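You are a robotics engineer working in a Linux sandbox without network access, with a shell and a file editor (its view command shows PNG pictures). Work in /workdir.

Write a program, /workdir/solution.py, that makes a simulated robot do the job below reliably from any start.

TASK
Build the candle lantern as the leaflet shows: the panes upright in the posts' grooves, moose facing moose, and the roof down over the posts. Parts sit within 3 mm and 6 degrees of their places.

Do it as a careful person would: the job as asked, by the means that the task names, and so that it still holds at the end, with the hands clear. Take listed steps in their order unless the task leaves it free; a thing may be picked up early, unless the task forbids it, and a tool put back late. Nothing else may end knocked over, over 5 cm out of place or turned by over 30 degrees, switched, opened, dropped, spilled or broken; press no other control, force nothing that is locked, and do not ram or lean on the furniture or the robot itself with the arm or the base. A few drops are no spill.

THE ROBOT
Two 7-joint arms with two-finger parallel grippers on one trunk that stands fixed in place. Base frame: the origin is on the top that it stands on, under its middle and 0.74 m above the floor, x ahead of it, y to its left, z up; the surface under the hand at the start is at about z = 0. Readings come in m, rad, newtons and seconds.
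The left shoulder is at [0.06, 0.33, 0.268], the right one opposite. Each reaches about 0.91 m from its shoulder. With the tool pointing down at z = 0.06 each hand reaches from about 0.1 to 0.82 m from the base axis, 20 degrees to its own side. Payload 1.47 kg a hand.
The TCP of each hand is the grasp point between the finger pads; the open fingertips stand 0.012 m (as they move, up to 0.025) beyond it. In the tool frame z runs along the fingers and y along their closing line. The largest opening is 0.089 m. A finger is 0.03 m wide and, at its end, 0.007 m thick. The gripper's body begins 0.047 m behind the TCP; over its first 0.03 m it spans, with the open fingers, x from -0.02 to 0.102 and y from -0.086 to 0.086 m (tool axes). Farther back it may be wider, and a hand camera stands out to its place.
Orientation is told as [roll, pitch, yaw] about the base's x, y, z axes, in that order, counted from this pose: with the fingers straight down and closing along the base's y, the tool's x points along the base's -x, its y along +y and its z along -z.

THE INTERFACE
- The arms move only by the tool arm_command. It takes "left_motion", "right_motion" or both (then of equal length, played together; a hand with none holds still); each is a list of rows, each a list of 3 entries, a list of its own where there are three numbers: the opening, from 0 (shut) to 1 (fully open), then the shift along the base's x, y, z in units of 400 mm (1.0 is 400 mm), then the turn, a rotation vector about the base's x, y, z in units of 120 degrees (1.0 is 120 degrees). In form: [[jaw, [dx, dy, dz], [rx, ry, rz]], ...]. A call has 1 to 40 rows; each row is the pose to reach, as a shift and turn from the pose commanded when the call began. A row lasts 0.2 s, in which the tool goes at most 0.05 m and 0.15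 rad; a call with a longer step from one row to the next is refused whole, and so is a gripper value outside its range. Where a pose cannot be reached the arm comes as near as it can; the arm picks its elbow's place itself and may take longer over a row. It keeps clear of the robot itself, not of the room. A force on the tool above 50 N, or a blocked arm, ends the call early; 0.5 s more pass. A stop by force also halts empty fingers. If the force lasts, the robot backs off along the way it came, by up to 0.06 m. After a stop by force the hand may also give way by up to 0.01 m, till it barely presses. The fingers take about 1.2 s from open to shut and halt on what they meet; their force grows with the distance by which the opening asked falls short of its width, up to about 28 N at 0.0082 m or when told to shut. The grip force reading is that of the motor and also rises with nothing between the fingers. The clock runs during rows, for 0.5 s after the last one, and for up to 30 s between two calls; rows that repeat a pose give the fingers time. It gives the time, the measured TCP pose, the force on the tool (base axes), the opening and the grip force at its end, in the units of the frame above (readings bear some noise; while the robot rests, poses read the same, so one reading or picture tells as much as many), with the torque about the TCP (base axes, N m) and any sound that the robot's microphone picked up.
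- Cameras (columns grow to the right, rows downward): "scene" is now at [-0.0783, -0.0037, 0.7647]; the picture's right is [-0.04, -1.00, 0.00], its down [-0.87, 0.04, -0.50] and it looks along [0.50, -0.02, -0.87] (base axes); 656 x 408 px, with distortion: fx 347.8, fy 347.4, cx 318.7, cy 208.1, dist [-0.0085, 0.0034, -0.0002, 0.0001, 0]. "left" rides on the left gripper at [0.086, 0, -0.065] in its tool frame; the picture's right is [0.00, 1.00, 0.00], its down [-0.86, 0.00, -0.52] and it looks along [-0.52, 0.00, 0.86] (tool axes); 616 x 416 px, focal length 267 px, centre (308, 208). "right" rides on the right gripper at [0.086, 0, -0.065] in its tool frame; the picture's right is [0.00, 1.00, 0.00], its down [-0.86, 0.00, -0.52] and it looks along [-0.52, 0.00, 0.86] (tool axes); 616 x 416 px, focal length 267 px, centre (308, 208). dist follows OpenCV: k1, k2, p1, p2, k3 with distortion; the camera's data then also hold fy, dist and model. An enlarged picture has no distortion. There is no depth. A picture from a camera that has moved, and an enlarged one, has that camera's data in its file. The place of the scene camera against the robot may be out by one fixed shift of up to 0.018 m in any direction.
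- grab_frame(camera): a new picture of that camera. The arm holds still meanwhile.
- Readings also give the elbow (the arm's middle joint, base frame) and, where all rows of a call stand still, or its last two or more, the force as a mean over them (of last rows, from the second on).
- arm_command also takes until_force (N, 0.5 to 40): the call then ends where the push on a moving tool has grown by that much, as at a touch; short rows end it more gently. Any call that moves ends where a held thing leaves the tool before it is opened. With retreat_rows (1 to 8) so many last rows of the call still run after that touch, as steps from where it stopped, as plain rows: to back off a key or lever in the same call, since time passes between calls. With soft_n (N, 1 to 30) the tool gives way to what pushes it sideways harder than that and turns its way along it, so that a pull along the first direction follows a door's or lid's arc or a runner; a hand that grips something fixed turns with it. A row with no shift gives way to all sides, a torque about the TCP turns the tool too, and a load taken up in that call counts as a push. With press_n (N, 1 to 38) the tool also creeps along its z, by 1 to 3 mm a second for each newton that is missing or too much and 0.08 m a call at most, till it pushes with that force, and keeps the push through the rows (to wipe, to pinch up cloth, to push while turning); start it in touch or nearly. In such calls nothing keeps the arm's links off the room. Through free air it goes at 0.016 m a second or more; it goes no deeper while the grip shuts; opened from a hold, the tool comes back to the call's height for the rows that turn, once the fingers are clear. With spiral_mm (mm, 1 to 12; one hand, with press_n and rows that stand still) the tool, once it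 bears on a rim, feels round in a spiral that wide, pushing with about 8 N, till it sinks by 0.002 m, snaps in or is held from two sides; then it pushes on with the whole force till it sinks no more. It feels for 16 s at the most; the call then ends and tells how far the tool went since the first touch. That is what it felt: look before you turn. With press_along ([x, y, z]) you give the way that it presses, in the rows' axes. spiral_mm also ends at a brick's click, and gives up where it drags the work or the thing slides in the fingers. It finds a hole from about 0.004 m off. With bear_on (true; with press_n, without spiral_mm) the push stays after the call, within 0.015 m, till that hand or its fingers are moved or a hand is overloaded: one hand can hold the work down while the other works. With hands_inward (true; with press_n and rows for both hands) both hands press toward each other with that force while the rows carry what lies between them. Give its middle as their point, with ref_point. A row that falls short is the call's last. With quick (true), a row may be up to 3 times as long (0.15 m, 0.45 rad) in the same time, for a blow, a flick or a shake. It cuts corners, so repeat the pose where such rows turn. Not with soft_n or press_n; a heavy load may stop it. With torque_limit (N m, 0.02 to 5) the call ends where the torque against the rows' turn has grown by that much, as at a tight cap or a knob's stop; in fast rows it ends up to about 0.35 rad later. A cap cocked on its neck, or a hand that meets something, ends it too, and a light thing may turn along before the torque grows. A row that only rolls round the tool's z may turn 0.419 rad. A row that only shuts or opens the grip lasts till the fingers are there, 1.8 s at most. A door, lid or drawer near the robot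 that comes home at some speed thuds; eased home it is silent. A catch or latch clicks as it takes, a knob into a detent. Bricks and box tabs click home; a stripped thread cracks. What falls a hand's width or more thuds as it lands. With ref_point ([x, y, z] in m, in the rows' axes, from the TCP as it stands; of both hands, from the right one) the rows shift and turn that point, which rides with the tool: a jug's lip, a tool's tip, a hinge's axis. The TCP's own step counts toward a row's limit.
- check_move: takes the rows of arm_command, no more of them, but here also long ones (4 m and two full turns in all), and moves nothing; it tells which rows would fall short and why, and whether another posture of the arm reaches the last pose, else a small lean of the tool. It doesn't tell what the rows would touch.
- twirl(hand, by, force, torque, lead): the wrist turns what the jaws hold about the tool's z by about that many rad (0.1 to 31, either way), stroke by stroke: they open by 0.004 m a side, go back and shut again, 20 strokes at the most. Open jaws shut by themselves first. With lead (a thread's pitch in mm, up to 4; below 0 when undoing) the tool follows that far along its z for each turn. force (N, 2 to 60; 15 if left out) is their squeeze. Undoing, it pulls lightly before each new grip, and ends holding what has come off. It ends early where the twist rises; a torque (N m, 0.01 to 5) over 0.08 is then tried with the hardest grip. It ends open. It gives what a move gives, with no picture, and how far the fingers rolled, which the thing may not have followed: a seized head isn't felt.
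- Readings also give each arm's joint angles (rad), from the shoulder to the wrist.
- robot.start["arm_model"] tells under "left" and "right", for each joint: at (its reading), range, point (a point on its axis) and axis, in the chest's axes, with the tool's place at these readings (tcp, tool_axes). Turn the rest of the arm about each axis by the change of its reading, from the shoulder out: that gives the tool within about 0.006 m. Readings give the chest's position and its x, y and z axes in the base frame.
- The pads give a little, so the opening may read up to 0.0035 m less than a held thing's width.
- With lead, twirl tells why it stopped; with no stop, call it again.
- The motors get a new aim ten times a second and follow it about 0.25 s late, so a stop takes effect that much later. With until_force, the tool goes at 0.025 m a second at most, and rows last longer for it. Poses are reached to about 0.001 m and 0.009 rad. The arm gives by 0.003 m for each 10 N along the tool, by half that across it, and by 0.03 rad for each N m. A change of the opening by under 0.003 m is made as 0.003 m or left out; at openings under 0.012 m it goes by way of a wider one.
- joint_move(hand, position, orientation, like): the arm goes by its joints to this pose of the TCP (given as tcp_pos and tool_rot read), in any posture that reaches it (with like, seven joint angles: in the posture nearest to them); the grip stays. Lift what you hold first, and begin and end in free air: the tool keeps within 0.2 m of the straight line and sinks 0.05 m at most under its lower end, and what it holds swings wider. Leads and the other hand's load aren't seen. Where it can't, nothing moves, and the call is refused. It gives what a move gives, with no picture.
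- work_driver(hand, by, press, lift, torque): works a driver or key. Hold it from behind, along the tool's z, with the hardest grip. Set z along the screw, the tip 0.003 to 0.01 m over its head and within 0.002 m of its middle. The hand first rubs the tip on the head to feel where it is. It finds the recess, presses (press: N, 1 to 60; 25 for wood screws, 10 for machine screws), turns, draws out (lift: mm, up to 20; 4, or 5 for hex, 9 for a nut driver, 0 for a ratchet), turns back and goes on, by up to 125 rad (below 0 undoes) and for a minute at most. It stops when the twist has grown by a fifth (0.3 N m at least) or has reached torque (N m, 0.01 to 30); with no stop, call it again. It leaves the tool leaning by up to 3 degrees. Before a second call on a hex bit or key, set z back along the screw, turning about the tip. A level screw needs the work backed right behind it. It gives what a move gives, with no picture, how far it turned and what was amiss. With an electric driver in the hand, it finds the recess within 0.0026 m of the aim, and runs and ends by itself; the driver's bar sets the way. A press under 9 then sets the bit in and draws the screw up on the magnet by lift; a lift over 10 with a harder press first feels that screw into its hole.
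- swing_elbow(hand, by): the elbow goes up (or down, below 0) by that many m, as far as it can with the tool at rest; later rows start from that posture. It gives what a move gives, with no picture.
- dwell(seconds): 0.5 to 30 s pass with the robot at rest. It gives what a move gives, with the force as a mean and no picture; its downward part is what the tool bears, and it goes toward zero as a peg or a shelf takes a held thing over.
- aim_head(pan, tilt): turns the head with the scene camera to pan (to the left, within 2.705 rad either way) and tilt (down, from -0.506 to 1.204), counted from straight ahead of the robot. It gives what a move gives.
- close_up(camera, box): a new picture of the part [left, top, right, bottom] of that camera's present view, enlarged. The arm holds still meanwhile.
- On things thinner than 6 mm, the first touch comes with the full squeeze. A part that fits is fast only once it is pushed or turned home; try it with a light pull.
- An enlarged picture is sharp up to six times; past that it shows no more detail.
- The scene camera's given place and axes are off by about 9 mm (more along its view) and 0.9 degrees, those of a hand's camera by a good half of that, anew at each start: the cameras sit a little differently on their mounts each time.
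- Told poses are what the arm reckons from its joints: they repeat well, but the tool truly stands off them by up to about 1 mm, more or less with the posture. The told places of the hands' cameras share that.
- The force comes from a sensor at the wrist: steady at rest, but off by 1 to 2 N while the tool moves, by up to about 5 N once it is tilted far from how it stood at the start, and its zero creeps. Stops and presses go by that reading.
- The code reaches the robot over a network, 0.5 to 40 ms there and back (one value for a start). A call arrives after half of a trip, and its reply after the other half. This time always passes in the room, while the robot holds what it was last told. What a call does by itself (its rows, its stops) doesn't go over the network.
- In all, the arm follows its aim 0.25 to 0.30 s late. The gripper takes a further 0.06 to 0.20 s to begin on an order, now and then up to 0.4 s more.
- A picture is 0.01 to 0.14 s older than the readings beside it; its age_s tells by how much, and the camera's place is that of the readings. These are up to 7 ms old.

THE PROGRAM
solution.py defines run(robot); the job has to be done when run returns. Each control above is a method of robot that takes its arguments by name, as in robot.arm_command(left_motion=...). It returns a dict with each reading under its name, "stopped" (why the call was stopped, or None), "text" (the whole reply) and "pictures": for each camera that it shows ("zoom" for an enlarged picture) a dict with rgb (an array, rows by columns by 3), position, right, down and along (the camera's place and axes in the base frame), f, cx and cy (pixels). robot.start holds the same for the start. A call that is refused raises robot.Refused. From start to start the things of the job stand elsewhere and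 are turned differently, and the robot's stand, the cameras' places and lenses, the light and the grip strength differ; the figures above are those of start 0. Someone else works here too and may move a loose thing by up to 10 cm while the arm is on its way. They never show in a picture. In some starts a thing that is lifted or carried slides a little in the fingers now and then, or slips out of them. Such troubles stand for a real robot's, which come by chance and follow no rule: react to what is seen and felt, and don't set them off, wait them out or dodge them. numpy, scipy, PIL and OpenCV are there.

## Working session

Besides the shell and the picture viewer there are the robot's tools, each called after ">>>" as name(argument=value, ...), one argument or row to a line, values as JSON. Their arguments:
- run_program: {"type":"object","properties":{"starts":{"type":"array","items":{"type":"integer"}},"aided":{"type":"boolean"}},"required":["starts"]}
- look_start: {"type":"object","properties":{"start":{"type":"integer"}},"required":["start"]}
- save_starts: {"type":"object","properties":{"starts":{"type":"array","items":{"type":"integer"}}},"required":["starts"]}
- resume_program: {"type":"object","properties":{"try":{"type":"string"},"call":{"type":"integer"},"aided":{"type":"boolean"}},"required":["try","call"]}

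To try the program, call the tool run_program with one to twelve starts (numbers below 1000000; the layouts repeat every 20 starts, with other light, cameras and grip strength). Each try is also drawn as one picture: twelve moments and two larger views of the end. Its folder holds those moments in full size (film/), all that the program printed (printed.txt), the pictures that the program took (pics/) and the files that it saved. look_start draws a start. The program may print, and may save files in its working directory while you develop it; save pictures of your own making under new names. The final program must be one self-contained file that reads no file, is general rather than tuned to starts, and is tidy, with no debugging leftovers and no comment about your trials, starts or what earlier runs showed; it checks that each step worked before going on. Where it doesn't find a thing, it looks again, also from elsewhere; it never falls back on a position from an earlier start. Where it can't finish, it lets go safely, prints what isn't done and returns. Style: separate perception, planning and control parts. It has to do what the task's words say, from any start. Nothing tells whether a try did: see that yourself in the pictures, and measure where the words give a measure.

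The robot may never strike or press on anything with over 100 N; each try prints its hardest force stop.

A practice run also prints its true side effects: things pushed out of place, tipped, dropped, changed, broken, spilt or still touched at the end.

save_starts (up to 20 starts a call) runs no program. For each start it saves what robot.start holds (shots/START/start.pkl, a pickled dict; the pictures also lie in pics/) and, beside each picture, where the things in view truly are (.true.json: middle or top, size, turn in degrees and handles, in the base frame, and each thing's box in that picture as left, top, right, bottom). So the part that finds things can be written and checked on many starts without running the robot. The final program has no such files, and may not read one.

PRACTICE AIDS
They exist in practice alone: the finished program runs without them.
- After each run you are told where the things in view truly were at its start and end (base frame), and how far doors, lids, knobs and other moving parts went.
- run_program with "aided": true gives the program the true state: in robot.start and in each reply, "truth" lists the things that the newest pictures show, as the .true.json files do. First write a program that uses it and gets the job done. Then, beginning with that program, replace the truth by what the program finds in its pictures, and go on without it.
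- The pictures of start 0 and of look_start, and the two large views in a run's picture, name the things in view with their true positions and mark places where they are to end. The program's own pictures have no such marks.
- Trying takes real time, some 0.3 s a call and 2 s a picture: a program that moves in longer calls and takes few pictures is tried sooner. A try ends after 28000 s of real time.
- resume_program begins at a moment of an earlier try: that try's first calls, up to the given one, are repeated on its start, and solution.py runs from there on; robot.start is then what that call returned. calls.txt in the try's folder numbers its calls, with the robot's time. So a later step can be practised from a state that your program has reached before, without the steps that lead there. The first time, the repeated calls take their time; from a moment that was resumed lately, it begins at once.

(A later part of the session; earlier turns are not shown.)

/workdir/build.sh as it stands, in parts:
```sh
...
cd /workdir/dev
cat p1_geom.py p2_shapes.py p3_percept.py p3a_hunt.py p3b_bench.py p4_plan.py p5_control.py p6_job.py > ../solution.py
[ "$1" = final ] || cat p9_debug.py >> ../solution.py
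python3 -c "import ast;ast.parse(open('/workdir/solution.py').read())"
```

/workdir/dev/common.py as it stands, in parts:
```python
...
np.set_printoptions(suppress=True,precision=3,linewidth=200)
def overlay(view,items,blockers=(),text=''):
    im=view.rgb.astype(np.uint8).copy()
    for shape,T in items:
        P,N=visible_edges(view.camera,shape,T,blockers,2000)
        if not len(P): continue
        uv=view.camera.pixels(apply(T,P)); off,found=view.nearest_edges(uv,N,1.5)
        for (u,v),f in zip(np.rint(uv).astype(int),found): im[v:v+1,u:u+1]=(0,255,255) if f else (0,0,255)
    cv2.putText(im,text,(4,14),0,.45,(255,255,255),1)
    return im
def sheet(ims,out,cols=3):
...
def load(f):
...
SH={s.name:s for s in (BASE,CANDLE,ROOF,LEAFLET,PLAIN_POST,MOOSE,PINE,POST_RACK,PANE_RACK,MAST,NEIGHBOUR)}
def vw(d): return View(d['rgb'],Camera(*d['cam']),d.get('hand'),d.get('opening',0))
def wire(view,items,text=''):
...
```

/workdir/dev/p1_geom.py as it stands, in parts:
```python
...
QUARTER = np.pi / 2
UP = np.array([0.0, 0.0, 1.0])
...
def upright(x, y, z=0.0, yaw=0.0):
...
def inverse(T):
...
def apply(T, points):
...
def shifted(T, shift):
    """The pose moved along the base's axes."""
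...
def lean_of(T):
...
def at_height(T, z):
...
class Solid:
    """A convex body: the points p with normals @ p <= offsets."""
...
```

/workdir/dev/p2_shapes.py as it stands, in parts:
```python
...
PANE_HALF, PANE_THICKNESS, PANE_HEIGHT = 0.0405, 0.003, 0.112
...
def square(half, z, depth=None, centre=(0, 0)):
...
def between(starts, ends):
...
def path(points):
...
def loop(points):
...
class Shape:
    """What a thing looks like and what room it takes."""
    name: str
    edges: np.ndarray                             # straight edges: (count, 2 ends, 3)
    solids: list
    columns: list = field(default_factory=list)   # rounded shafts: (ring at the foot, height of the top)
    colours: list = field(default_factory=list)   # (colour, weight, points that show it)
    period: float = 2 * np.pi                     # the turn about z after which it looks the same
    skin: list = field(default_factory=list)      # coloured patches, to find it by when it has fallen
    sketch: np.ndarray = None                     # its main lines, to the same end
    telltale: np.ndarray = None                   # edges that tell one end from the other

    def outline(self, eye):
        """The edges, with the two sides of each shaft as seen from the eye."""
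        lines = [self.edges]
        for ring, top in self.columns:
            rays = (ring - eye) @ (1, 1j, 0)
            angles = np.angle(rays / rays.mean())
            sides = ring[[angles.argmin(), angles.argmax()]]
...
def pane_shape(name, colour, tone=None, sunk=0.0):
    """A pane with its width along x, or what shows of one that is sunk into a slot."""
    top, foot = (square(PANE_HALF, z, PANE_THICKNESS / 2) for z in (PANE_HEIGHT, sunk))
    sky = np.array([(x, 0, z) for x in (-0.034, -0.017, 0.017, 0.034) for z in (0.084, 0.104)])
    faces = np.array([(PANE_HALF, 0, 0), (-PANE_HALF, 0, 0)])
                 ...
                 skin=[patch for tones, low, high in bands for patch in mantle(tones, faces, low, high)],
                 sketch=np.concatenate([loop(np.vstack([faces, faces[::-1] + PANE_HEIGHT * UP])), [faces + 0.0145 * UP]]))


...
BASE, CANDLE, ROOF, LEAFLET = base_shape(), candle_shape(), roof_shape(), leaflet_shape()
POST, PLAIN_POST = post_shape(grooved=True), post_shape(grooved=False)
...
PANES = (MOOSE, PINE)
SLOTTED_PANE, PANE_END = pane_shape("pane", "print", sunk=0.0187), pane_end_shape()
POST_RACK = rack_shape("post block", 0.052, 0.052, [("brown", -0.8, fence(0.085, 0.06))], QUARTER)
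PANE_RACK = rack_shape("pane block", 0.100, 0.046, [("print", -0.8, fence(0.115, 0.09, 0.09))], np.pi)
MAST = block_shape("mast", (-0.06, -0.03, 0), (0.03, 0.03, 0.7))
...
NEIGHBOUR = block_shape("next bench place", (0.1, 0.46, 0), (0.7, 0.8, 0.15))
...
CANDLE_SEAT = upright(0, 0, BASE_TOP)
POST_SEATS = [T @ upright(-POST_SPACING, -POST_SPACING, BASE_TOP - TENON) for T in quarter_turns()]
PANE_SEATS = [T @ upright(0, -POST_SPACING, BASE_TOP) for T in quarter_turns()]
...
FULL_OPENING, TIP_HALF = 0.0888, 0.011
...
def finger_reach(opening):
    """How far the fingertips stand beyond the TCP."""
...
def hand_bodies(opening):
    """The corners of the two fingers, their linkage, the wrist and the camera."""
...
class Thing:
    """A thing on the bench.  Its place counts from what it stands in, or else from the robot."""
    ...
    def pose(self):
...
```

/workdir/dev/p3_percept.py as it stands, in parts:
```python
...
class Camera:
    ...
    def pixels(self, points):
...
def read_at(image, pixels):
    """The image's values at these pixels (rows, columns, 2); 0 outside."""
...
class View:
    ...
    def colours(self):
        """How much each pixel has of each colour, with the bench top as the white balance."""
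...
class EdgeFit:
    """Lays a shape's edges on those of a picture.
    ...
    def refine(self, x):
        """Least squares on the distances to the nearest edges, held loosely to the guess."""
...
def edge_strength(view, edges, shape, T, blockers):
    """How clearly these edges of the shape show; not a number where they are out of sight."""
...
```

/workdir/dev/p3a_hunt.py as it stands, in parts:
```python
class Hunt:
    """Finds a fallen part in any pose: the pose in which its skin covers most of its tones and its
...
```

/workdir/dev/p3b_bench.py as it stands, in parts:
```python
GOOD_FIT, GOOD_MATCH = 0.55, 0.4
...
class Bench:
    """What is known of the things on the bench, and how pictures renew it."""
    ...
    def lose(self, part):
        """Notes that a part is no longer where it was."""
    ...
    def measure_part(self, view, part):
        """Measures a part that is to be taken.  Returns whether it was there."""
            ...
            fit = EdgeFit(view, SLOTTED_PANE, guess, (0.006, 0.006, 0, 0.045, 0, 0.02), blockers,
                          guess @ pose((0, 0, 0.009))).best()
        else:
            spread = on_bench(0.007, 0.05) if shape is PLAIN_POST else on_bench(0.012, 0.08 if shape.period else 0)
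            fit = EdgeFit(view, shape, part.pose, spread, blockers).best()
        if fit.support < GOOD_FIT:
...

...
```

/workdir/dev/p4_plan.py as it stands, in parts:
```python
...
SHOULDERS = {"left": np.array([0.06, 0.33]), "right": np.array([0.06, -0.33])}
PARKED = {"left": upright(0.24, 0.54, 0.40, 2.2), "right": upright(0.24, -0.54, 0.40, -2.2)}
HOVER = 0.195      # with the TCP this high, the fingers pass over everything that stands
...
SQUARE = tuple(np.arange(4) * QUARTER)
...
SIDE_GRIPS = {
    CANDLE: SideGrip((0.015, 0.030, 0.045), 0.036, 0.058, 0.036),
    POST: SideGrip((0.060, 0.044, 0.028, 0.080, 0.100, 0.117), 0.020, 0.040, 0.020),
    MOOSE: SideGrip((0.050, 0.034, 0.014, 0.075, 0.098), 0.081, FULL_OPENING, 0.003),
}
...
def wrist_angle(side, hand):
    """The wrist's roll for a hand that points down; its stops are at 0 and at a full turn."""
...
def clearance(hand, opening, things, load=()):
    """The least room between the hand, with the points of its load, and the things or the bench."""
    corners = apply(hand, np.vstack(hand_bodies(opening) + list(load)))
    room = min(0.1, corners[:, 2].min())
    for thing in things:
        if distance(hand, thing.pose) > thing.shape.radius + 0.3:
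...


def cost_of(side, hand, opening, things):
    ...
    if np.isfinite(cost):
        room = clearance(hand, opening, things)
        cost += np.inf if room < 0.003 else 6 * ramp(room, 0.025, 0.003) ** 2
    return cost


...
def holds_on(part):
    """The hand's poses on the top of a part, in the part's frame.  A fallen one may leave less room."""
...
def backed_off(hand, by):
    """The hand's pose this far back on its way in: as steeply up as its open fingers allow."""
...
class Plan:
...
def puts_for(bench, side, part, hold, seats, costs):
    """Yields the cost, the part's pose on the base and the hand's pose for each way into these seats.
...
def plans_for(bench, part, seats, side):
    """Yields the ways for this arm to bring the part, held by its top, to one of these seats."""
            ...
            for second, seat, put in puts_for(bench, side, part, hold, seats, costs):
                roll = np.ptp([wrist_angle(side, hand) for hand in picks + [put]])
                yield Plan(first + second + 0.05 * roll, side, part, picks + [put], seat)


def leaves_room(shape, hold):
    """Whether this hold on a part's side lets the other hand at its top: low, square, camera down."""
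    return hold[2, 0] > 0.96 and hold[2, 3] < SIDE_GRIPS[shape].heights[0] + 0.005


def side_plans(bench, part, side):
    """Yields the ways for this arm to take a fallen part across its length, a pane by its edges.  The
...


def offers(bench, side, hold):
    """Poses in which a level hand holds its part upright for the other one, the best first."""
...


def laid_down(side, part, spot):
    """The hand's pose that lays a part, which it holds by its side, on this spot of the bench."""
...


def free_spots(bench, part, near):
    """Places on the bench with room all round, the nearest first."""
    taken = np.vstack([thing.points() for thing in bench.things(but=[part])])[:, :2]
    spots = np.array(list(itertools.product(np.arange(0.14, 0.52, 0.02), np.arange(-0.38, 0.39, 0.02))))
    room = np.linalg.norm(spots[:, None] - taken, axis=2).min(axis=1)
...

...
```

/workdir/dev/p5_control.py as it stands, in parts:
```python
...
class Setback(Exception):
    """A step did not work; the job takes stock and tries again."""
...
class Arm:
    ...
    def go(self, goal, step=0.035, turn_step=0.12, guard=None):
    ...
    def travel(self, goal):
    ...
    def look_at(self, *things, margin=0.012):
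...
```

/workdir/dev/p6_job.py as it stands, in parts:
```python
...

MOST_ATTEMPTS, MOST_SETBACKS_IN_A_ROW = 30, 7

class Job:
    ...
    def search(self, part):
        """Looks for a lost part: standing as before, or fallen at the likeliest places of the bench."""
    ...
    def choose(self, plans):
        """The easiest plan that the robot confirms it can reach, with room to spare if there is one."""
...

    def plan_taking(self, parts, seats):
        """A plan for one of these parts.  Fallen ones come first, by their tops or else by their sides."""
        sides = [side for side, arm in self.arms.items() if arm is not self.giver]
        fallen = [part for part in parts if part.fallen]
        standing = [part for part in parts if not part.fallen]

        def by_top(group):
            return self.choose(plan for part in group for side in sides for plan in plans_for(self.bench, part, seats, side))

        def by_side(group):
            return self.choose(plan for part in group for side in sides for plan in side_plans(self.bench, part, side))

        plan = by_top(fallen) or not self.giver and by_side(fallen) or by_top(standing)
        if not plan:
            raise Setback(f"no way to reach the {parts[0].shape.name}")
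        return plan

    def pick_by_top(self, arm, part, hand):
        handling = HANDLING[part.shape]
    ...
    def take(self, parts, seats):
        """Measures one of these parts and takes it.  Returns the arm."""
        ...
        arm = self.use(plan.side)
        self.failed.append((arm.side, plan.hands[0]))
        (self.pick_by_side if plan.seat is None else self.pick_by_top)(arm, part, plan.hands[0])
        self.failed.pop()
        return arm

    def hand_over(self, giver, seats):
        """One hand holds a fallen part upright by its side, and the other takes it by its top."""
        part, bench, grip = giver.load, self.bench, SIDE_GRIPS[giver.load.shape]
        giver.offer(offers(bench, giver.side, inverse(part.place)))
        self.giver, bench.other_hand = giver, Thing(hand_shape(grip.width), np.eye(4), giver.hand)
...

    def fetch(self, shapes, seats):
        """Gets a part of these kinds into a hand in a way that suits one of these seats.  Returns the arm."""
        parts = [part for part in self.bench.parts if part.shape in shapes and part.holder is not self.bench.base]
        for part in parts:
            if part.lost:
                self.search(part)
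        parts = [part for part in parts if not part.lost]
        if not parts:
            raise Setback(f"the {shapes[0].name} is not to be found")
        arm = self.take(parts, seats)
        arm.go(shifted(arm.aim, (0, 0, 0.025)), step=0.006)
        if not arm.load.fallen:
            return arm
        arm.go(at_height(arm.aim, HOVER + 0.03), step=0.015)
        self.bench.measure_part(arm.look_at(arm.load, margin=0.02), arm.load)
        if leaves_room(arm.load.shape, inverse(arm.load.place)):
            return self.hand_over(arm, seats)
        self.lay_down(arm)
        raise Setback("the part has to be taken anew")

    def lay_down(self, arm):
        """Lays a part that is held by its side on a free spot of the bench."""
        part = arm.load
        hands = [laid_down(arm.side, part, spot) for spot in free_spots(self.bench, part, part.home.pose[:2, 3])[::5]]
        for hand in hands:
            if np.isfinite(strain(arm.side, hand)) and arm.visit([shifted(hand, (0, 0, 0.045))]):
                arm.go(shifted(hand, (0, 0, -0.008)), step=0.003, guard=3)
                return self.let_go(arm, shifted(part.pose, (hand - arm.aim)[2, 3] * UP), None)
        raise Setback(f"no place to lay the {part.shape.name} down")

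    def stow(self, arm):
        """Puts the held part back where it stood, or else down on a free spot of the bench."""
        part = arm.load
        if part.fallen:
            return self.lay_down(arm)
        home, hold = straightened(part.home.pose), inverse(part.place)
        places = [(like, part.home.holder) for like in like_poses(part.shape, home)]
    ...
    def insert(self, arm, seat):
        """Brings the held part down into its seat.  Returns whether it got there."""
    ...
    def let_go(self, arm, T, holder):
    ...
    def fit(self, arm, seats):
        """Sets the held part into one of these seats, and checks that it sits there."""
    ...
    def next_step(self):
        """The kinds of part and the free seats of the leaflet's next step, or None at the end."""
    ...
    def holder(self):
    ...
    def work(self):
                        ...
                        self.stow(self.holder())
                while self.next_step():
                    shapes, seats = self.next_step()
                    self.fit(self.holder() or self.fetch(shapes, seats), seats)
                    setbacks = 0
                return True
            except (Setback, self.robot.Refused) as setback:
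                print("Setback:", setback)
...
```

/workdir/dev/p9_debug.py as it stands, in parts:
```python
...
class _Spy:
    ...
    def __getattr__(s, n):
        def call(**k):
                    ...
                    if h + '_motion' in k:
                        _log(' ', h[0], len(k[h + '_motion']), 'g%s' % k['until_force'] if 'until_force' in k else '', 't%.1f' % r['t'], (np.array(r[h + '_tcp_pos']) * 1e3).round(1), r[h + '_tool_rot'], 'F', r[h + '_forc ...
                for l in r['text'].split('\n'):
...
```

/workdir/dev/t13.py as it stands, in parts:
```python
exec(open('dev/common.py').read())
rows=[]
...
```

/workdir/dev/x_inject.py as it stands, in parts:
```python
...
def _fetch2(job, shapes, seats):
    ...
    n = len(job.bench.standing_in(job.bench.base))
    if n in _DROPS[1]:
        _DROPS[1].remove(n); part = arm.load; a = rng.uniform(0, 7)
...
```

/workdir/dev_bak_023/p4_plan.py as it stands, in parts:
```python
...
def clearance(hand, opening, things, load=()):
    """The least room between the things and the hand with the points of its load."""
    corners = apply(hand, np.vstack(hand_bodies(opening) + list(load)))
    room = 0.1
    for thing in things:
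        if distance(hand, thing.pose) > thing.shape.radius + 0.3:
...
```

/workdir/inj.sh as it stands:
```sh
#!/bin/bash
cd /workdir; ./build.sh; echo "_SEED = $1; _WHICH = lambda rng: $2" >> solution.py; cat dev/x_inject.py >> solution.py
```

```bash
cd /workdir; F='  check|CHOOSE|PLAN_TAKING|OVERVIEW|TAKE_STOCK|FETCH|base|block|roof'; echo == 3; sed -n '/c550 PICK_BY_TOP/,$p' runs/024_start3/log.txt | grep -vE "$F" | cut -c1-150 | head -14; sed -n '/c424 PICK_BY_TOP/,+4p' runs/024_start3/log.txt | cut -c1-250; echo == 2; sed -n '/searched False True \[ *45[78]/,$p' runs/024_start2/log.txt | grep -E 'SETBACK|TRUTH|plan |searched|HAND_OVER|LAY_DOWN|PICK|fit v.* (moose )?pane s' | cut -c1-170 | head -16;  grep -B22 'SETBACK no way to bring the post' runs/024_start2/log.txt | cut -c1-200; python3 -c "
from PIL import Image
ims=[Image.open(f'runs/024_start{s}/{v}.png') for s,v in ((3,'v078'),(3,'v079'),(4,'v069'),(4,'v070'))]
W=Image.new('RGB',(1232,832))
for i,m in enumerate(ims): W.paste(m,(616*(i%2),416*(i//2)))
W.save('m1.png')"
```

```text
== 3
 999 c550 PICK_BY_TOP right pine pane 
1001 c552   r 8  t694.8 [ 349.5 -216.9  161.1] [-0.005, -0.004, -1.483] F [0.0, 0.2, 0.3] w 0.0245  
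1003 c553   r 12 g6 t697.7 [ 349.6 -216.8  105.9] [-0.005, -0.004, -1.483] F [0.1, 0.0, 0.4] w 0.0245  
1004 c554    fit v79 pine pane s0.50 n101 [ 348. -217.    6.] y92.5 r[  3. -40.] d [-0.   1.3 -0. ] [ -0.   0. -42.]
1004 c554 SETBACK the pine pane is not between the fingers
1007 c556   r 16  t701.9 [ 239.8 -540.3  400.5] [-0.004, 0.0, -2.197] F [0.3, 0.0, 0.3] w 0.0245  
1008 c557 TAKE  
1009 c558 plan 1.69 right  [ 349.  -216.9  106. ] y94.9 r[-0.  0.] [415.2  70.9 122. ] y-89.8 r[-0.  0.]
1009 c558 INSPECT right pine pane  
1013 c560   r 24  t708.0 [ 277.2 -248.9  195. ] [0.003, 0.005, 1.131] F [0.3, 0.0, 0.4] w 0.0245  
1013 c561    fit v81 pane s0.59 n113 [ 348.3 -222.7    6. ] y94.5 r[-1. 14.] d [-5.8  1.1  0. ] [14. -0. -7.]
1014 c562 plan 1.69 right  [ 348.4 -222.7  106. ] y94.5 r[-0.  0.] [415.2  70.9 122. ] y-89.8 r[-0.  0.]
1014 c562 PICK_BY_TOP right pine pane 
1016 c564   r 8  t710.5 [ 348.3 -222.3  161.1] [0.005, -0.004, 1.652] F [0.0, 0.3, 0.5] w 0.0245  
 683 c424 PICK_BY_TOP right moose pane 
 684 c425   check right hand would fall short: (row 15: the arm would meet the robot's body; short by 0.01 m and 0.0 rad; another posture of the arm reaches the last pose)
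 684 c426   check right hand would fall short: (row 22: the arm would meet the robot's body; short by 0.012 m and 0.0 rad; another posture of the arm reaches the last pose)
 684 c426 SETBACK the right arm finds no way
 684 c426 TAKE_STOCK
== 2
 763 c438 searched False True [ 457.56 -224.42   15.9 ] lean 104
 768 c438 TRUTH search moose pane [ 457. -224.   15.] tilt 104 yaw -79.0 | err [ 0.56 -0.42  0.9 ] lean 104
 784 c451 plan 8.03 right SIDE [ 420.8 -231.2   39.5] y-169.6 r[-44. 243.]
 788 c454    fit v69 moose pane s0.99 n154 [ 404.2 -234.7   28.7] y-79.5 r[-177.  950.] d [0.4 1.6 0.2] [-12.  -3.   4.]
 802 c467 plan 8.09 right SIDE [ 421.  -231.6   38.3] y-169.5 r[-47. 254.]
 803 c467 TRUTH side moose pane [ 457. -224.   15.] tilt 104 yaw -79.0 | err [ 0.44 -0.82 -0.72] lean 105
 803 c467 PICK_BY_SIDE right moose pane 
 828 c476    fit v70 moose pane s1.00 n154 [ 403.5 -235.5  213.6] y100.5 r[-177.  953.] d [-0.4  0.6  1.1] [-14.  -2.   5.]
 828 c476 LAY_DOWN right
 850 c483 SETBACK the part has to be taken anew
 858 c487 plan 1.29 right SIDE [ 479.8 -373.9   15.3] y-96.8 r[-5.  1.]
 861 c490    fit v72 moose pane s0.99 n197 [ 486.2 -326.4   -1.4] y-6.6 r[ 993. -115.] d [ 1.  -2.5  2. ] [-5.  4. -4.]
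 862 c491 plan 1.31 right SIDE [ 480.5 -375.9   12.8] y-96.6 r[-10.   1.]
 863 c491 TRUTH side moose pane [ 479. -380.    2.] tilt 90 yaw 173.0 | err [ 0.81 -2.04 -2.8 ] lean 89
 863 c491 PICK_BY_SIDE right moose pane 
 881 c500    fit v73 moose pane s0.99 n214 [ 486.7 -325.8  209.8] y173.0 r[ 993. -121.] d [-0.2 -1.7 -0.9] [-7.  6. -0.]
 438 c244    fit v46 post s0.89 n135 [300.4 -99.8 230.5] y-122.1 r[-5. -1.] d [0.1 0.4 0.9] [ 3. -4.  5.]
 439 c244    fit v46 post s0.61 n121 [306.2 -99.1 369.1] y-124.4 r[  2. -51.] d [ -1.5  -2.4 -10.6] [-42.  30.  35.]
 439 c244 PLAN_TAKING  
 439 c244 CHOOSE 
 440 c245 plan 5.74 right  [300.3 -99.2 352.5] y147.9 r[-5. -1.] [164.2 245.9 130. ] y142.8 r[-0.  0.]
 440 c245 PICK_BY_TOP right post 
 442 c247   r 3  t347.1 [300.6 -98.8 407.6] [0.005, -0.002, 2.578] F [0.0, 0.3, -0.7] w 0.0398  
 446 c248   r 12 g6 t350.1 [300.1 -98.7 352.7] [0.004, 0.005, 2.578] F [0.0, 0.0, -0.4] w 0.0398  
 446 c249    TRUE in hand grooved post [  5.29   0.78 -11.21] tilt 0 yaw -38
 447 c249    fit v47 post s0.99 n222 [300.7 -99.5 230.7] y-122.1 r[-5. -2.] d [-0.4 -0.   0.2] [ 1.  1. -0.]
 450 c250   r 2  t352.0 [300.1 -98.6 352.8] [0.004, 0.005, 2.578] F [0.2, 0.5, -0.5] w 0.0199  
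 452 c251   l 2  t353.4 [291.5 -93.7 290.2] [-2.306, -1.569, 1.744] F [-3.7, -0.2, 0.8] w 0.0402  
 455 c252   l 6  t355.1 [249.2 -66.9 290.3] [-2.351, -1.569, 1.791] F [-3.7, -0.3, 0.8] w 0.0402  
 463 c254   r 15  t358.7 [ 239.1 -540.5  399.6] [0.002, -0.002, -2.203] F [0.0, 0.2, -0.9] w 0.0199  
 465 c255   l 2  t359.8 [249.2 -67.1 350.8] [-2.124, -1.569, 1.564] F [-3.3, -0.3, 0.6] w 0.0402  
 469 c256   joint_move None
 469 c256 FIT right 
 469 c256 CHOOSE 
 470 c257   check right hand would fall short: (row 8: the arm would meet the other arm; short by 0.017 m and 0.0 rad; another posture of the arm reaches the last pose)
 471 c258   check right hand would fall short: (row 8: the arm would meet the other arm; short by 0.017 m and 0.0 rad; another posture of the arm reaches the last pose)
 471 c259   check right hand would fall short: (row 7: the arm would meet the other arm; short by 0.075 m and 0.0 rad; another posture of the arm reaches the last pose)
 472 c260   check right hand would fall short: (row 7: the arm would meet the other arm; short by 0.075 m and 0.0 rad; another posture of the arm reaches the last pose)
 472 c260 SETBACK no way to bring the post
```

View /workdir/m1.png

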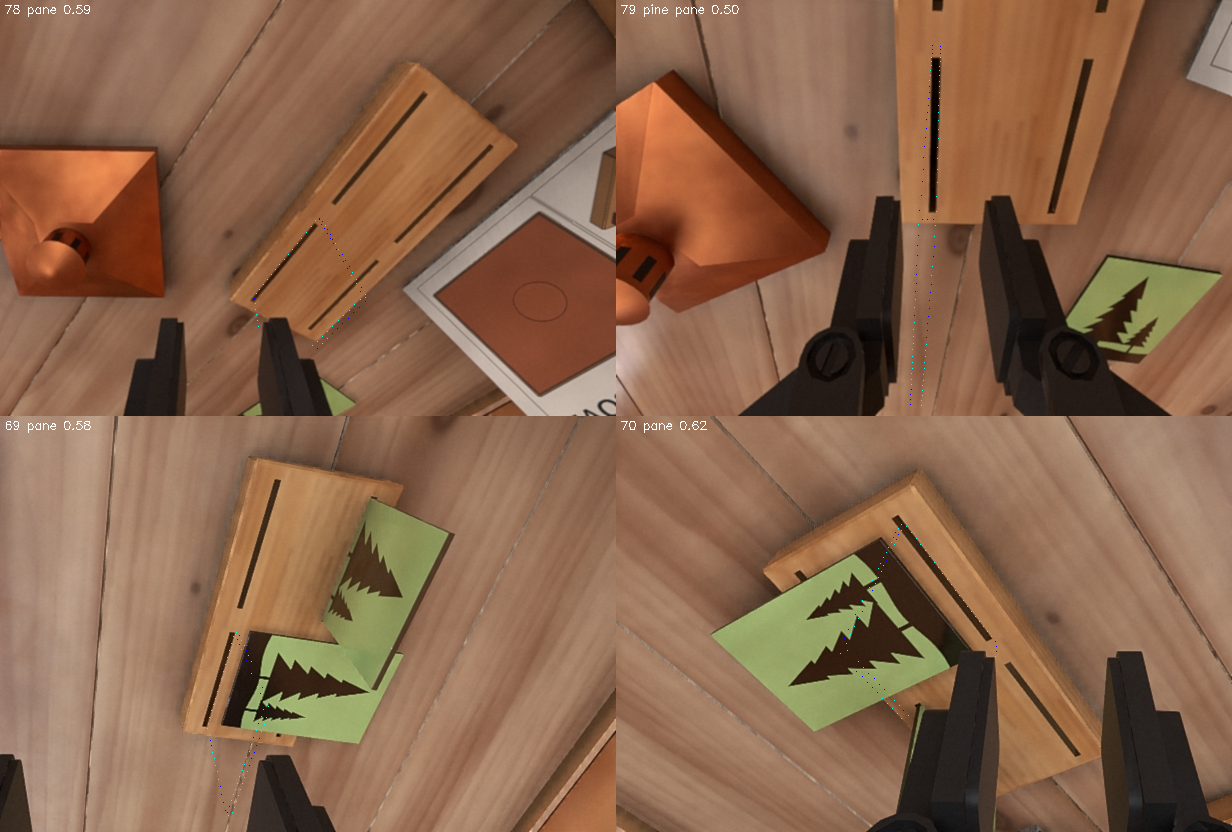

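```bash
cd /workdir; cat > dev/t14.py <<'EOF'
exec(open('dev/common.py').read())
false={'runs/024_start3/v078','runs/024_start3/v081','runs/024_start4/v069','runs/024_start4/v070','runs/024_start4/v087','runs/024_start4/v088'}
top=square(PANE_HALF,PANE_HEIGHT,.0015); mid=square(PANE_HALF,.025,.0015); E=np.concatenate([loop(top),between(top,mid)])
R=[]
for f in sorted(glob.glob('runs/02[14]_start*/v*_1.pkl')+glob.glob('runs/019_start*/v*_1.pkl')):
    D=pickle.load(open(f,'rb'))
    if D['name']!='pane' or D['hand'] is None: continue
    v=vw(D); bl=[Solid(*b) for b in D['blockers']]
    s=EdgeFit(v,SLOTTED_PANE,D['pose'],(0.001,.001,0,.01,0,.01),bl).refine(np.zeros(6)).support
    u=EdgeFit(v,Shape('x',E,SLOTTED_PANE.solids),D['pose'],(0.0005,.0005,0,0,0,0),bl).refine(np.zeros(6)).support
    e=edge_strength(v,E,SLOTTED_PANE,D['pose'],bl)
    sky=v.camera.pixels(apply(D['pose'],SLOTTED_PANE.colours[0][2])); c=read_at(v.colours['print'],sky[None]).mean()
    R.append((e,u,s,c,f))
for r in sorted(R)[:26]: print('%.2f %.2f %.2f col %.2f %s'%r,'FALSE' if r[4][:-6] in false else '')
print(len(R))
EOF
python3 dev/t14.py; sed -n '/c500    fit v73/,$p' runs/024_start2/log.txt | grep -vE 'base|block|roof' | head -16 | cut -c1-200
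```

```text
0.20 0.40 0.58 col 0.00 runs/024_start3/v090_1.pkl 
0.20 0.41 0.49 col 0.00 runs/024_start3/v096_1.pkl 
0.20 0.40 0.47 col 0.11 runs/024_start2/v068_1.pkl 
0.20 0.43 0.54 col 0.00 runs/024_start3/v084_1.pkl 
0.21 0.29 0.44 col 0.01 runs/024_start2/v067_1.pkl 
0.23 0.47 0.55 col 0.00 runs/024_start3/v078_1.pkl FALSE
0.25 0.38 0.43 col 0.12 runs/024_start3/v060_1.pkl 
0.28 0.45 0.55 col 0.16 runs/024_start4/v087_1.pkl FALSE
0.28 0.46 0.57 col 0.00 runs/024_start3/v099_1.pkl 
0.29 0.37 0.46 col 0.00 runs/024_start3/v093_1.pkl 
0.29 0.46 0.46 col 0.25 runs/024_start4/v089_1.pkl 
0.29 0.37 0.51 col 0.20 runs/024_start4/v096_1.pkl 
0.29 0.42 0.54 col 0.00 runs/024_start3/v081_1.pkl FALSE
0.29 0.47 0.58 col 0.00 runs/024_start3/v087_1.pkl 
0.30 0.34 0.41 col 0.45 runs/024_start3/v059_1.pkl 
0.31 0.49 0.48 col 0.09 runs/024_start4/v078_1.pkl 
0.32 0.36 0.49 col 0.13 runs/024_start4/v100_1.pkl 
0.33 0.41 0.55 col 0.12 runs/024_start4/v070_1.pkl FALSE
0.34 0.50 0.59 col 0.12 runs/024_start4/v097_1.pkl 
0.34 0.50 0.56 col 0.12 runs/024_start4/v093_1.pkl 
0.34 0.48 0.45 col 0.09 runs/024_start4/v084_1.pkl 
0.35 0.45 0.55 col 0.12 runs/024_start4/v101_1.pkl 
0.35 0.46 0.46 col 0.15 runs/024_start4/v085_1.pkl 
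0.35 0.46 0.56 col 0.15 runs/024_start4/v081_1.pkl 
0.35 0.35 0.51 col 0.17 runs/024_start4/v090_1.pkl 
0.37 0.39 0.53 col 0.12 runs/024_start4/v104_1.pkl 
121
 881 c500    fit v73 moose pane s0.99 n214 [ 486.7 -325.8  209.8] y173.0 r[ 993. -121.] d [-0.2 -1.7 -0.9] [-7.  6. -0.]
 881 c500 HAND_OVER right 
 888 c502   r 10  t627.2 [ 240.5 -540.   400. ] [-0.003, -0.004, -2.196] F [-0.1, 0.2, -1.0] w 0.0803  
 895 c503   joint_move None
 897 c504   r 5  t632.5 [386.7 292.1 289.3] [-2.672, -1.559, -3.034] F [-0.2, 0.2, -0.6] w 0.0803  
 897 c504 TAKE  
 897 c504 PLAN_TAKING  
 897 c504 CHOOSE 
 897 c504 CHOOSE 
 897 c504 SETBACK no way to reach the moose pane
 897 c504 TAKE_STOCK
 897 c504 OVERVIEW
 899 c505   r 2  t633.5 [386.8 291.5 350.5] [-2.723, -1.561, -2.983] F [-0.2, -0.2, -0.6] w 0.0803  
 905 c506   joint_move None
 906 c507    TRUE in hand moose pane [  5.62   0.27 -14.8 ] tilt 90 yaw -90
 906 c507 STOW right
```

```bash
cd /workdir; sed -i 's/sorted(R)\[:26\]/sorted(R)[26:42]/' dev/t14.py; echo 'print(np.sort([r[3] for r in R if "024" not in r[4]]).round(2)[:20])' >> dev/t14.py; python3 dev/t14.py; grep -E 'fit v.* moose pane s' runs/024_start2/log.txt | tail -8 | cut -c1-150; grep -E 'SETBACK|LAY_DOWN|HAND_OVER' runs/024_start2/log.txt | tail -16
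```

```text
0.41 0.53 0.54 col 0.25 runs/024_start4/v088_1.pkl FALSE
0.44 0.50 0.51 col 0.13 runs/024_start4/v069_1.pkl FALSE
0.66 0.94 0.93 col 0.21 runs/019_start22/v043_1.pkl 
0.68 0.79 0.80 col 0.00 runs/019_start22/v048_1.pkl 
0.70 0.80 0.82 col 0.00 runs/021_start87/v053_1.pkl 
0.70 0.89 0.88 col 0.31 runs/021_start88/v038_1.pkl 
0.71 0.91 0.89 col 0.14 runs/019_start62/v045_1.pkl 
0.71 0.80 0.85 col 0.19 runs/021_start82/v045_1.pkl 
0.71 0.80 0.81 col 0.46 runs/021_start87/v038_1.pkl 
0.71 0.84 0.81 col 0.34 runs/021_start86/v038_1.pkl 
0.72 0.86 0.86 col 0.00 runs/021_start87/v048_1.pkl 
0.72 0.81 0.77 col 0.00 runs/024_start3/v073_1.pkl 
0.73 0.94 0.90 col 0.36 runs/021_start83/v043_1.pkl 
0.73 0.83 0.84 col 0.04 runs/019_start22/v054_1.pkl 
0.74 0.92 0.87 col 0.00 runs/021_start82/v050_1.pkl 
0.74 0.85 0.86 col 0.38 runs/019_start22/v038_1.pkl 
121
[0.   0.   0.   0.   0.   0.   0.   0.   0.   0.   0.   0.   0.   0.   0.   0.   0.   0.   0.   0.01]
1000 c546    fit v78 moose pane s0.98 n198 [ 473.7 -434.9   -1.5] y173.1 r[-993.  120.] d [ 0.1 -2.5  0.6] [-7.  1. -1.]
1017 c556    fit v79 moose pane s0.99 n214 [ 472.9 -435.   209.9] y-7.0 r[-993.  121.] d [-0.3 -1.9 -0.4] [-6.  0. -2.]
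1069 c574    fit v81 moose pane s0.93 n200 [ 473.9 -434.4   -1.4] y-6.8 r[-993.  118.] d [-0.2  2.3  0.6] [10.  1. -2.]
1094 c584    fit v82 moose pane s1.00 n217 [ 473.2 -435.2  209.8] y-6.8 r[-993.  118.] d [-0.3 -1.8 -1.6] [-6. -0. -2.]
1152 c602    fit v84 moose pane s0.97 n198 [ 474.1 -435.3   -1.2] y-6.6 r[-993.  115.] d [-0.   2.2  0.8] [7. 0. 1.]
1171 c612    fit v85 moose pane s0.98 n213 [ 473.2 -435.8  209.5] y-6.7 r[-993.  116.] d [-0.3 -1.8 -0.9] [-5.  0. -1.]
1226 c630    fit v87 moose pane s0.96 n203 [ 474.1 -434.7   -1.1] y-6.6 r[-993.  115.] d [0.2 2.1 0.7] [11.  1.  1.]
1244 c640    fit v88 moose pane s1.00 n215 [ 473.3 -435.4  209.8] y-6.6 r[-993.  115.] d [-0.3 -1.3 -1. ] [-8. -3. -3.]
 906 c507 LAY_DOWN right
 955 c528 HAND_OVER right 
 967 c532 SETBACK no way to reach the moose pane
 975 c535 LAY_DOWN right
1017 c556 HAND_OVER right 
1034 c560 SETBACK no way to reach the moose pane
1043 c563 LAY_DOWN right
1094 c584 HAND_OVER right 
1113 c588 SETBACK no way to reach the moose pane
1123 c591 LAY_DOWN right
1171 c612 HAND_OVER right 
1191 c616 SETBACK no way to reach the moose pane
1200 c619 LAY_DOWN right
1244 c640 HAND_OVER right 
1262 c644 SETBACK no way to reach the moose pane
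1262 c644 LAY_DOWN right
```

```bash
cd /workdir; python3 - <<'EOF'
import json,glob,numpy as np
own=('lantern','pillar','grooved','moose','pine','copper','pane block','post block')
for s in range(10):
    T=json.load(open(f'shots/{s}/pics/000_scene.true.json'))['things']
    print(s,[(t['name'],t.get('centre'),t['size'],t['yaw']) for t in T if not t['name'].startswith(own) and t['centre'][1]<0.6 and 'filter pad' not in t['name'] and 'hollow' not in t['name']],[t['centre'] for t in T if 'candle' in t['name']])
EOF
grep -ho '"slotted block[^}]*' runs/0*/calls.txt 2>/dev/null | head -3; ls shots
```

```text
0 [] [[0.524, 0.261, 0.03]]
1 [('end plate', [0.451, 0.502, 0.071], [0.016, 0.144, 0.13], -90.0)] [[0.486, 0.109, 0.03]]
2 [('end plate', [0.451, 0.502, 0.071], [0.016, 0.144, 0.13], -90.0)] [[0.432, 0.108, 0.03]]
3 [('end plate', [0.351, 0.502, 0.071], [0.016, 0.144, 0.13], -90.0)] [[0.223, 0.361, 0.03]]
4 [] [[0.202, 0.049, 0.03]]
5 [('end plate', [0.401, 0.452, 0.071], [0.016, 0.144, 0.13], -90.0)] [[0.173, 0.239, 0.03]]
6 [] [[0.235, 0.155, 0.03]]
7 [('end plate', [0.351, 0.552, 0.071], [0.016, 0.144, 0.13], -90.0)] [[0.375, -0.077, 0.03]]
8 [('end plate', [0.401, 0.552, 0.071], [0.016, 0.144, 0.13], -90.0)] [[0.232, -0.006, 0.03]]
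9 [('end plate', [0.451, 0.502, 0.071], [0.016, 0.144, 0.13], -90.0)] [[0.505, -0.142, 0.03]]
0
1
2
3
4
5
6
7
8
9
```

```bash
cd /workdir; cat > /tmp/e4.py <<'EOF'
import sys; sys.path.insert(0,'/workdir'); from ed import *
sub('p2_shapes.py','''[faces + 0.0145 * UP]]))''','''[faces + 0.0145 * UP]]),
                 telltale=np.concatenate([loop(top), between(top, top * (1, 1, 0.22))]))''',
'# edges that tell one end from the other','# edges that nothing else is mistaken for')
sub('p3b_bench.py','''                          guess @ pose((0, 0, 0.009))).best()
''','''                          guess @ pose((0, 0, 0.009))).best()
            if not edge_strength(view, shape.telltale, shape, fit.pose, blockers) > GOOD_FIT:
                return False
''')
sub('p4_plan.py','''    """The least room between the hand, with the points of its load, and the things or the bench."""''','''    """The least room between the things and the hand with the points of its load."""''',
'    room = min(0.1, corners[:, 2].min())\n','    room = 0.1\n',
'        room = clearance(hand, opening, things)\n','        room = min(clearance(hand, opening, things), apply(hand, np.vstack(hand_bodies(opening)))[:, 2].min())\n',
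'PARKED = ','OTHER = {"left": "right", "right": "left"}\nPARKED = ',
'np.arange(-0.38, 0.39, 0.02)','np.arange(-0.32, 0.33, 0.02)',
'''                roll = np.ptp([wrist_angle(side, hand) for hand in picks + [put]])
                yield Plan(first + second + 0.05 * roll, side, part, picks + [put], seat)
''','''                roll = np.ptp([wrist_angle(side, hand) for hand in picks + [put]])
                yield Plan(first + second + 0.05 * roll, side, part, picks + [put], seat)


def partner_cost(bench, part, seats, side):
    """How hard it would be for the other arm to set the part into one of these seats."""
    costs = {}
    return min([8] + [cost for hold in holds_on(part) for cost, _, _ in puts_for(bench, OTHER[side], part, hold, seats, costs)])
''')
cut('p4_plan.py','def side_plans','def offers','''def side_holds(shape, T):
    """Yields the hand's poses, in the part's frame, across a part that has fallen to T; a pane is
    taken by its edges.  The shut fingers end level with the part's far side."""
    grip = SIDE_GRIPS[shape]
    up = T[2, :2] * (shape not in PANES or abs(T[2, 0]) < 0.1, 1)
    across = upright(0, 0, 0, np.arctan2(-up[1], -up[0])) @ pose(turn=(0, -QUARTER, 0))
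    for height, turn, lean in itertools.product(grip.heights, (0, np.pi), (0, 0.35, -0.35, 0.7, -0.7)):
        tips = pose(height * UP) @ across @ upright(0, 0, -grip.thickness / 2, turn) @ pose(turn=(0, lean, 0))
        yield tips @ pose((finger_reach(grip.width) + TIP_HALF * abs(np.tan(lean))) * UP)


def side_plans(bench, part, seats, side):
    """Yields the ways for this arm to take a fallen part by its side, and no other part with it."""
    grip, extra = SIDE_GRIPS[part.shape], 5 + partner_cost(bench, part, seats, side)
    others = [other for other in bench.things(but=[part]) if other in bench.parts]
    for hold in side_holds(part.shape, part.pose):
        hand = part.pose @ hold
        cost = np.mean([cost_of(side, backed_off(hand, by), grip.opening, bench.things()) for by in (0.008, 0.03, 0.06)])
        if np.isfinite(cost) and clearance(backed_off(hand, -0.007), grip.width - 0.008, others) > 0.002:
            cost += 3 * (not leaves_room(part.shape, hold)) + 10 * abs(hold[2, 3] - grip.heights[0])
            yield Plan(cost + extra, side, part, [hand])


''')
cut('p4_plan.py','def laid_down','def free_spots','''def laying_plans(bench, part, side, giver):
    """Yields the ways for this arm to lay down a part that it holds by its side, each costed also
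    by how well the giver can take it from there."""
    grip, axis, things = SIDE_GRIPS[part.shape], part.place[:3, 2], bench.things(but=[part])
    for spot, turn in itertools.product(free_spots(bench, part, np.array([0.35, 0]))[::3], SQUARE):
        hand = upright(0, 0, 0, turn) @ pose(turn=(0, np.arctan(axis[2] / axis[0]), 0))
        hand = shifted(hand, np.r_[spot, grip.thickness / 2] - apply(hand @ part.place, part.shape.middle))
        anew = hand @ part.place @ next(side_holds(part.shape, hand @ part.place))
        cost = sum(cost_of(arm, backed_off(T, 0.02), grip.opening, things) for arm, T in ((side, hand), (giver, anew)))
        yield Plan(cost, side, part, [hand])


''')
cut('p6_job.py','    def plan_taking','    def pick_by_top','''    def plan_taking(self, parts, seats):
        """A plan for one of these parts; fallen ones come first, as they may lie in the way."""
        for group in ([part for part in parts if part.fallen == fallen] for fallen in (True, False)):
            plans = []
            for part, (side, arm) in itertools.product(group, self.arms.items()):
                if arm is not self.giver:
                    plans += plans_for(self.bench, part, seats, side)
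                if part.fallen and not self.giver:
                    plans += side_plans(self.bench, part, seats, side)
            plan = self.choose(plans)
            if plan:
                return plan
        raise Setback(f"no way to reach the {parts[0].shape.name}")

''')
sub('p6_job.py','''        self.failed.append((arm.side, plan.hands[0]))
        (self.pick_by_side if plan.seat is None else self.pick_by_top)(arm, part, plan.hands[0])
        self.failed.pop()
        return arm
''','''        try:
            (self.pick_by_side if plan.seat is None else self.pick_by_top)(arm, part, plan.hands[0])
        except Setback:
            self.failed.append((arm.side, plan.hands[0]))
            self.bench.lose(part)
            raise
        return arm
''')
cut('p6_job.py','    def fetch','    def stow','''    def fetch(self, shapes, seats):
        """Gets a part of these kinds into a hand in a way that suits one of these seats.  Returns the
        arm, or None if a fallen part had to be laid in a better place first."""
        parts = [part for part in self.bench.parts if part.shape in shapes and part.holder is not self.bench.base]
        for part in parts:
            if part.lost:
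                self.search(part)
        parts = [part for part in parts if not part.lost]
        if not parts:
            raise Setback(f"the {shapes[0].name} is not to be found")
        arm = self.take(parts, seats)
        part = arm.load
        arm.go(shifted(arm.aim, (0, 0, 0.025)), step=0.006)
        if not part.fallen:
            return arm
        arm.go(at_height(arm.aim, HOVER + 0.03), step=0.015)
        self.bench.measure_part(arm.look_at(part, margin=0.02), part)
        giver = min(SHOULDERS, key=lambda side: partner_cost(self.bench, part, seats, side) + 3 * (side != arm.side))
        if giver == arm.side and leaves_room(part.shape, inverse(part.place)):
            return self.hand_over(arm, seats)
        return self.lay_down(arm, giver)

    def lay_down(self, arm, giver):
        """Lays a part that is held by its side on a free spot, where the giver can take it well."""
        part = arm.load
        plan = self.choose(laying_plans(self.bench, part, arm.side, giver))
        if not plan:
            raise Setback(f"no place to lay the {part.shape.name} down")
        hand, = plan.hands
        arm.travel(shifted(hand, (0, 0, 0.045)))
        arm.go(shifted(hand, (0, 0, -0.008)), step=0.003, guard=3)
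        self.let_go(arm, hand @ part.place, None)

''')
sub('p6_job.py','return self.lay_down(arm)\n        home','return self.lay_down(arm, arm.side)\n        home',
'''                while self.next_step():
                    shapes, seats = self.next_step()
                    self.fit(self.holder() or self.fetch(shapes, seats), seats)
                    setbacks = 0
                return True
''','''                if not self.next_step():
                    return True
                shapes, seats = self.next_step()
                arm = self.holder() or self.fetch(shapes, seats)
                if arm:
                    self.fit(arm, seats)
                    setbacks = 0
''','MOST_ATTEMPTS, MOST_SETBACKS_IN_A_ROW = 30, 7','MOST_ATTEMPTS, MOST_SETBACKS_IN_A_ROW = 40, 7')
sub('p9_debug.py',"'w', r[h + '_grip_width'],","'w', r[h + '_grip_width'], 'e%.2f' % r[h + '_elbow'][2],")
sub('x_inject.py','    if n in _DROPS[1]:','    if arm and n in _DROPS[1]:')
EOF
python3 /tmp/e4.py
cat > dev/t15.py <<'EOF'
exec(open('dev/common.py').read())
from multiprocessing import Pool
import os
def one(f):
    D=pickle.load(open(f,'rb')); views=[vw(d) for d in D['views']]; shape=SH[D['name']]; t=D['truth']
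    if not t or (t['tilt']<5 and shape is not CANDLE): return None
    c=f[:-4]+'.T'
    things=[Thing(SH[n],T) for n,T in D['known'] if n in SH]
    if not os.path.exists(c): pickle.dump(Hunt(views,shape,things[1:]).best()[1],open(c,'wb'))
    T=pickle.load(open(c,'rb')); b=Bench(); b.fixtures=[]; b.base=[x for x in things if x.shape is BASE][0]
    b.racks=[x for x in things if x.shape in (POST_RACK,PANE_RACK,MAST,NEIGHBOUR,LEAFLET)]
    p=Thing(shape,T); p.fallen=True
    b.parts=[x for x in things if x not in b.racks and x is not b.base and lean_of(x.pose)<.01]+[p]
    seats=PANE_SEATS if shape in PANES else POST_SEATS if shape is PLAIN_POST else [CANDLE_SEAT]
    def best():
        top=min([99]+[q.cost for s in SHOULDERS for q in plans_for(b,p,seats,s)]); side=min([99]+[q.cost for s in SHOULDERS for q in side_plans(b,p,seats,s)]); return min(top,side)
    a=best(); b.parts=[x for x in b.parts if x.shape is not shape or x is p]; c=best() if a>50 else a
    return '%s %s tilt %d z%.0f  %.1f  alone %.1f'%(f[5:-4],shape.name,t['tilt'],t['centre'][2]*1e3,a,c),a,c
if __name__=='__main__':
    R=[r for r in Pool(2).map(one,sorted(glob.glob('runs/02[23]*/drop*.pkl'))) if r]
    for r in R:
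        if r[1]>50: print(r[0])
    print(len(R),np.sort([r[1] for r in R]).round())
EOF
time python3 dev/t15.py
```

```text
022_start1/drop2 candle tilt 90 z18  99.0  alone 99.0
022_start2/drop1 pine pane tilt 56 z71  99.0  alone 99.0
023_start20/drop6 pine pane tilt 90 z2  99.0  alone 99.0
023_start23/drop0 post tilt 90 z34  99.0  alone 10.0
023_start23/drop1 post tilt 117 z38  99.0  alone 8.1
023_start23/drop5 moose pane tilt 90 z26  99.0  alone 99.0
023_start26/drop0 post tilt 90 z34  99.0  alone 6.9
023_start26/drop6 pine pane tilt 112 z58  99.0  alone 99.0
023_start28/drop5 moose pane tilt 90 z26  99.0  alone 99.0
023_start29/drop4 moose pane tilt 36 z68  99.0  alone 99.0
023_start29/drop5 moose pane tilt 36 z68  99.0  alone 99.0
50 [ 1.  1.  5.  7.  7.  7.  8.  8.  8.  8.  8.  9.  9.  9.  9. 10. 10. 10. 10. 10. 11. 11. 11. 11. 11. 11. 11. 11. 11. 11. 12. 12. 12. 12. 12. 13. 13. 15. 16. 99. 99. 99. 99. 99. 99. 99. 99. 99. 99.
 99.]
real	2m2.940s
user	3m49.635s
sys	0m0.874s
```

```bash
cd /workdir; cat > dev/t16.py <<'EOF'
exec(open('dev/common.py').read())
ims=[]
for n in sys.argv[1:]:
    f='runs/'+n+'.pkl'; D=pickle.load(open(f,'rb')); v=vw(D['views'][1]); T=pickle.load(open(f[:-4]+'.T','rb'))
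    ims.append(wire(v,[(SH[D['name']],T,(255,0,255))],n))
sheet(ims,'m1.png',3)
EOF
python3 dev/t16.py 022_start1/drop2 022_start2/drop1 023_start20/drop6 023_start23/drop5 023_start26/drop6 023_start28/drop5 023_start29/drop4 023_start29/drop5 023_start23/drop0
```

```text
(no output)
```

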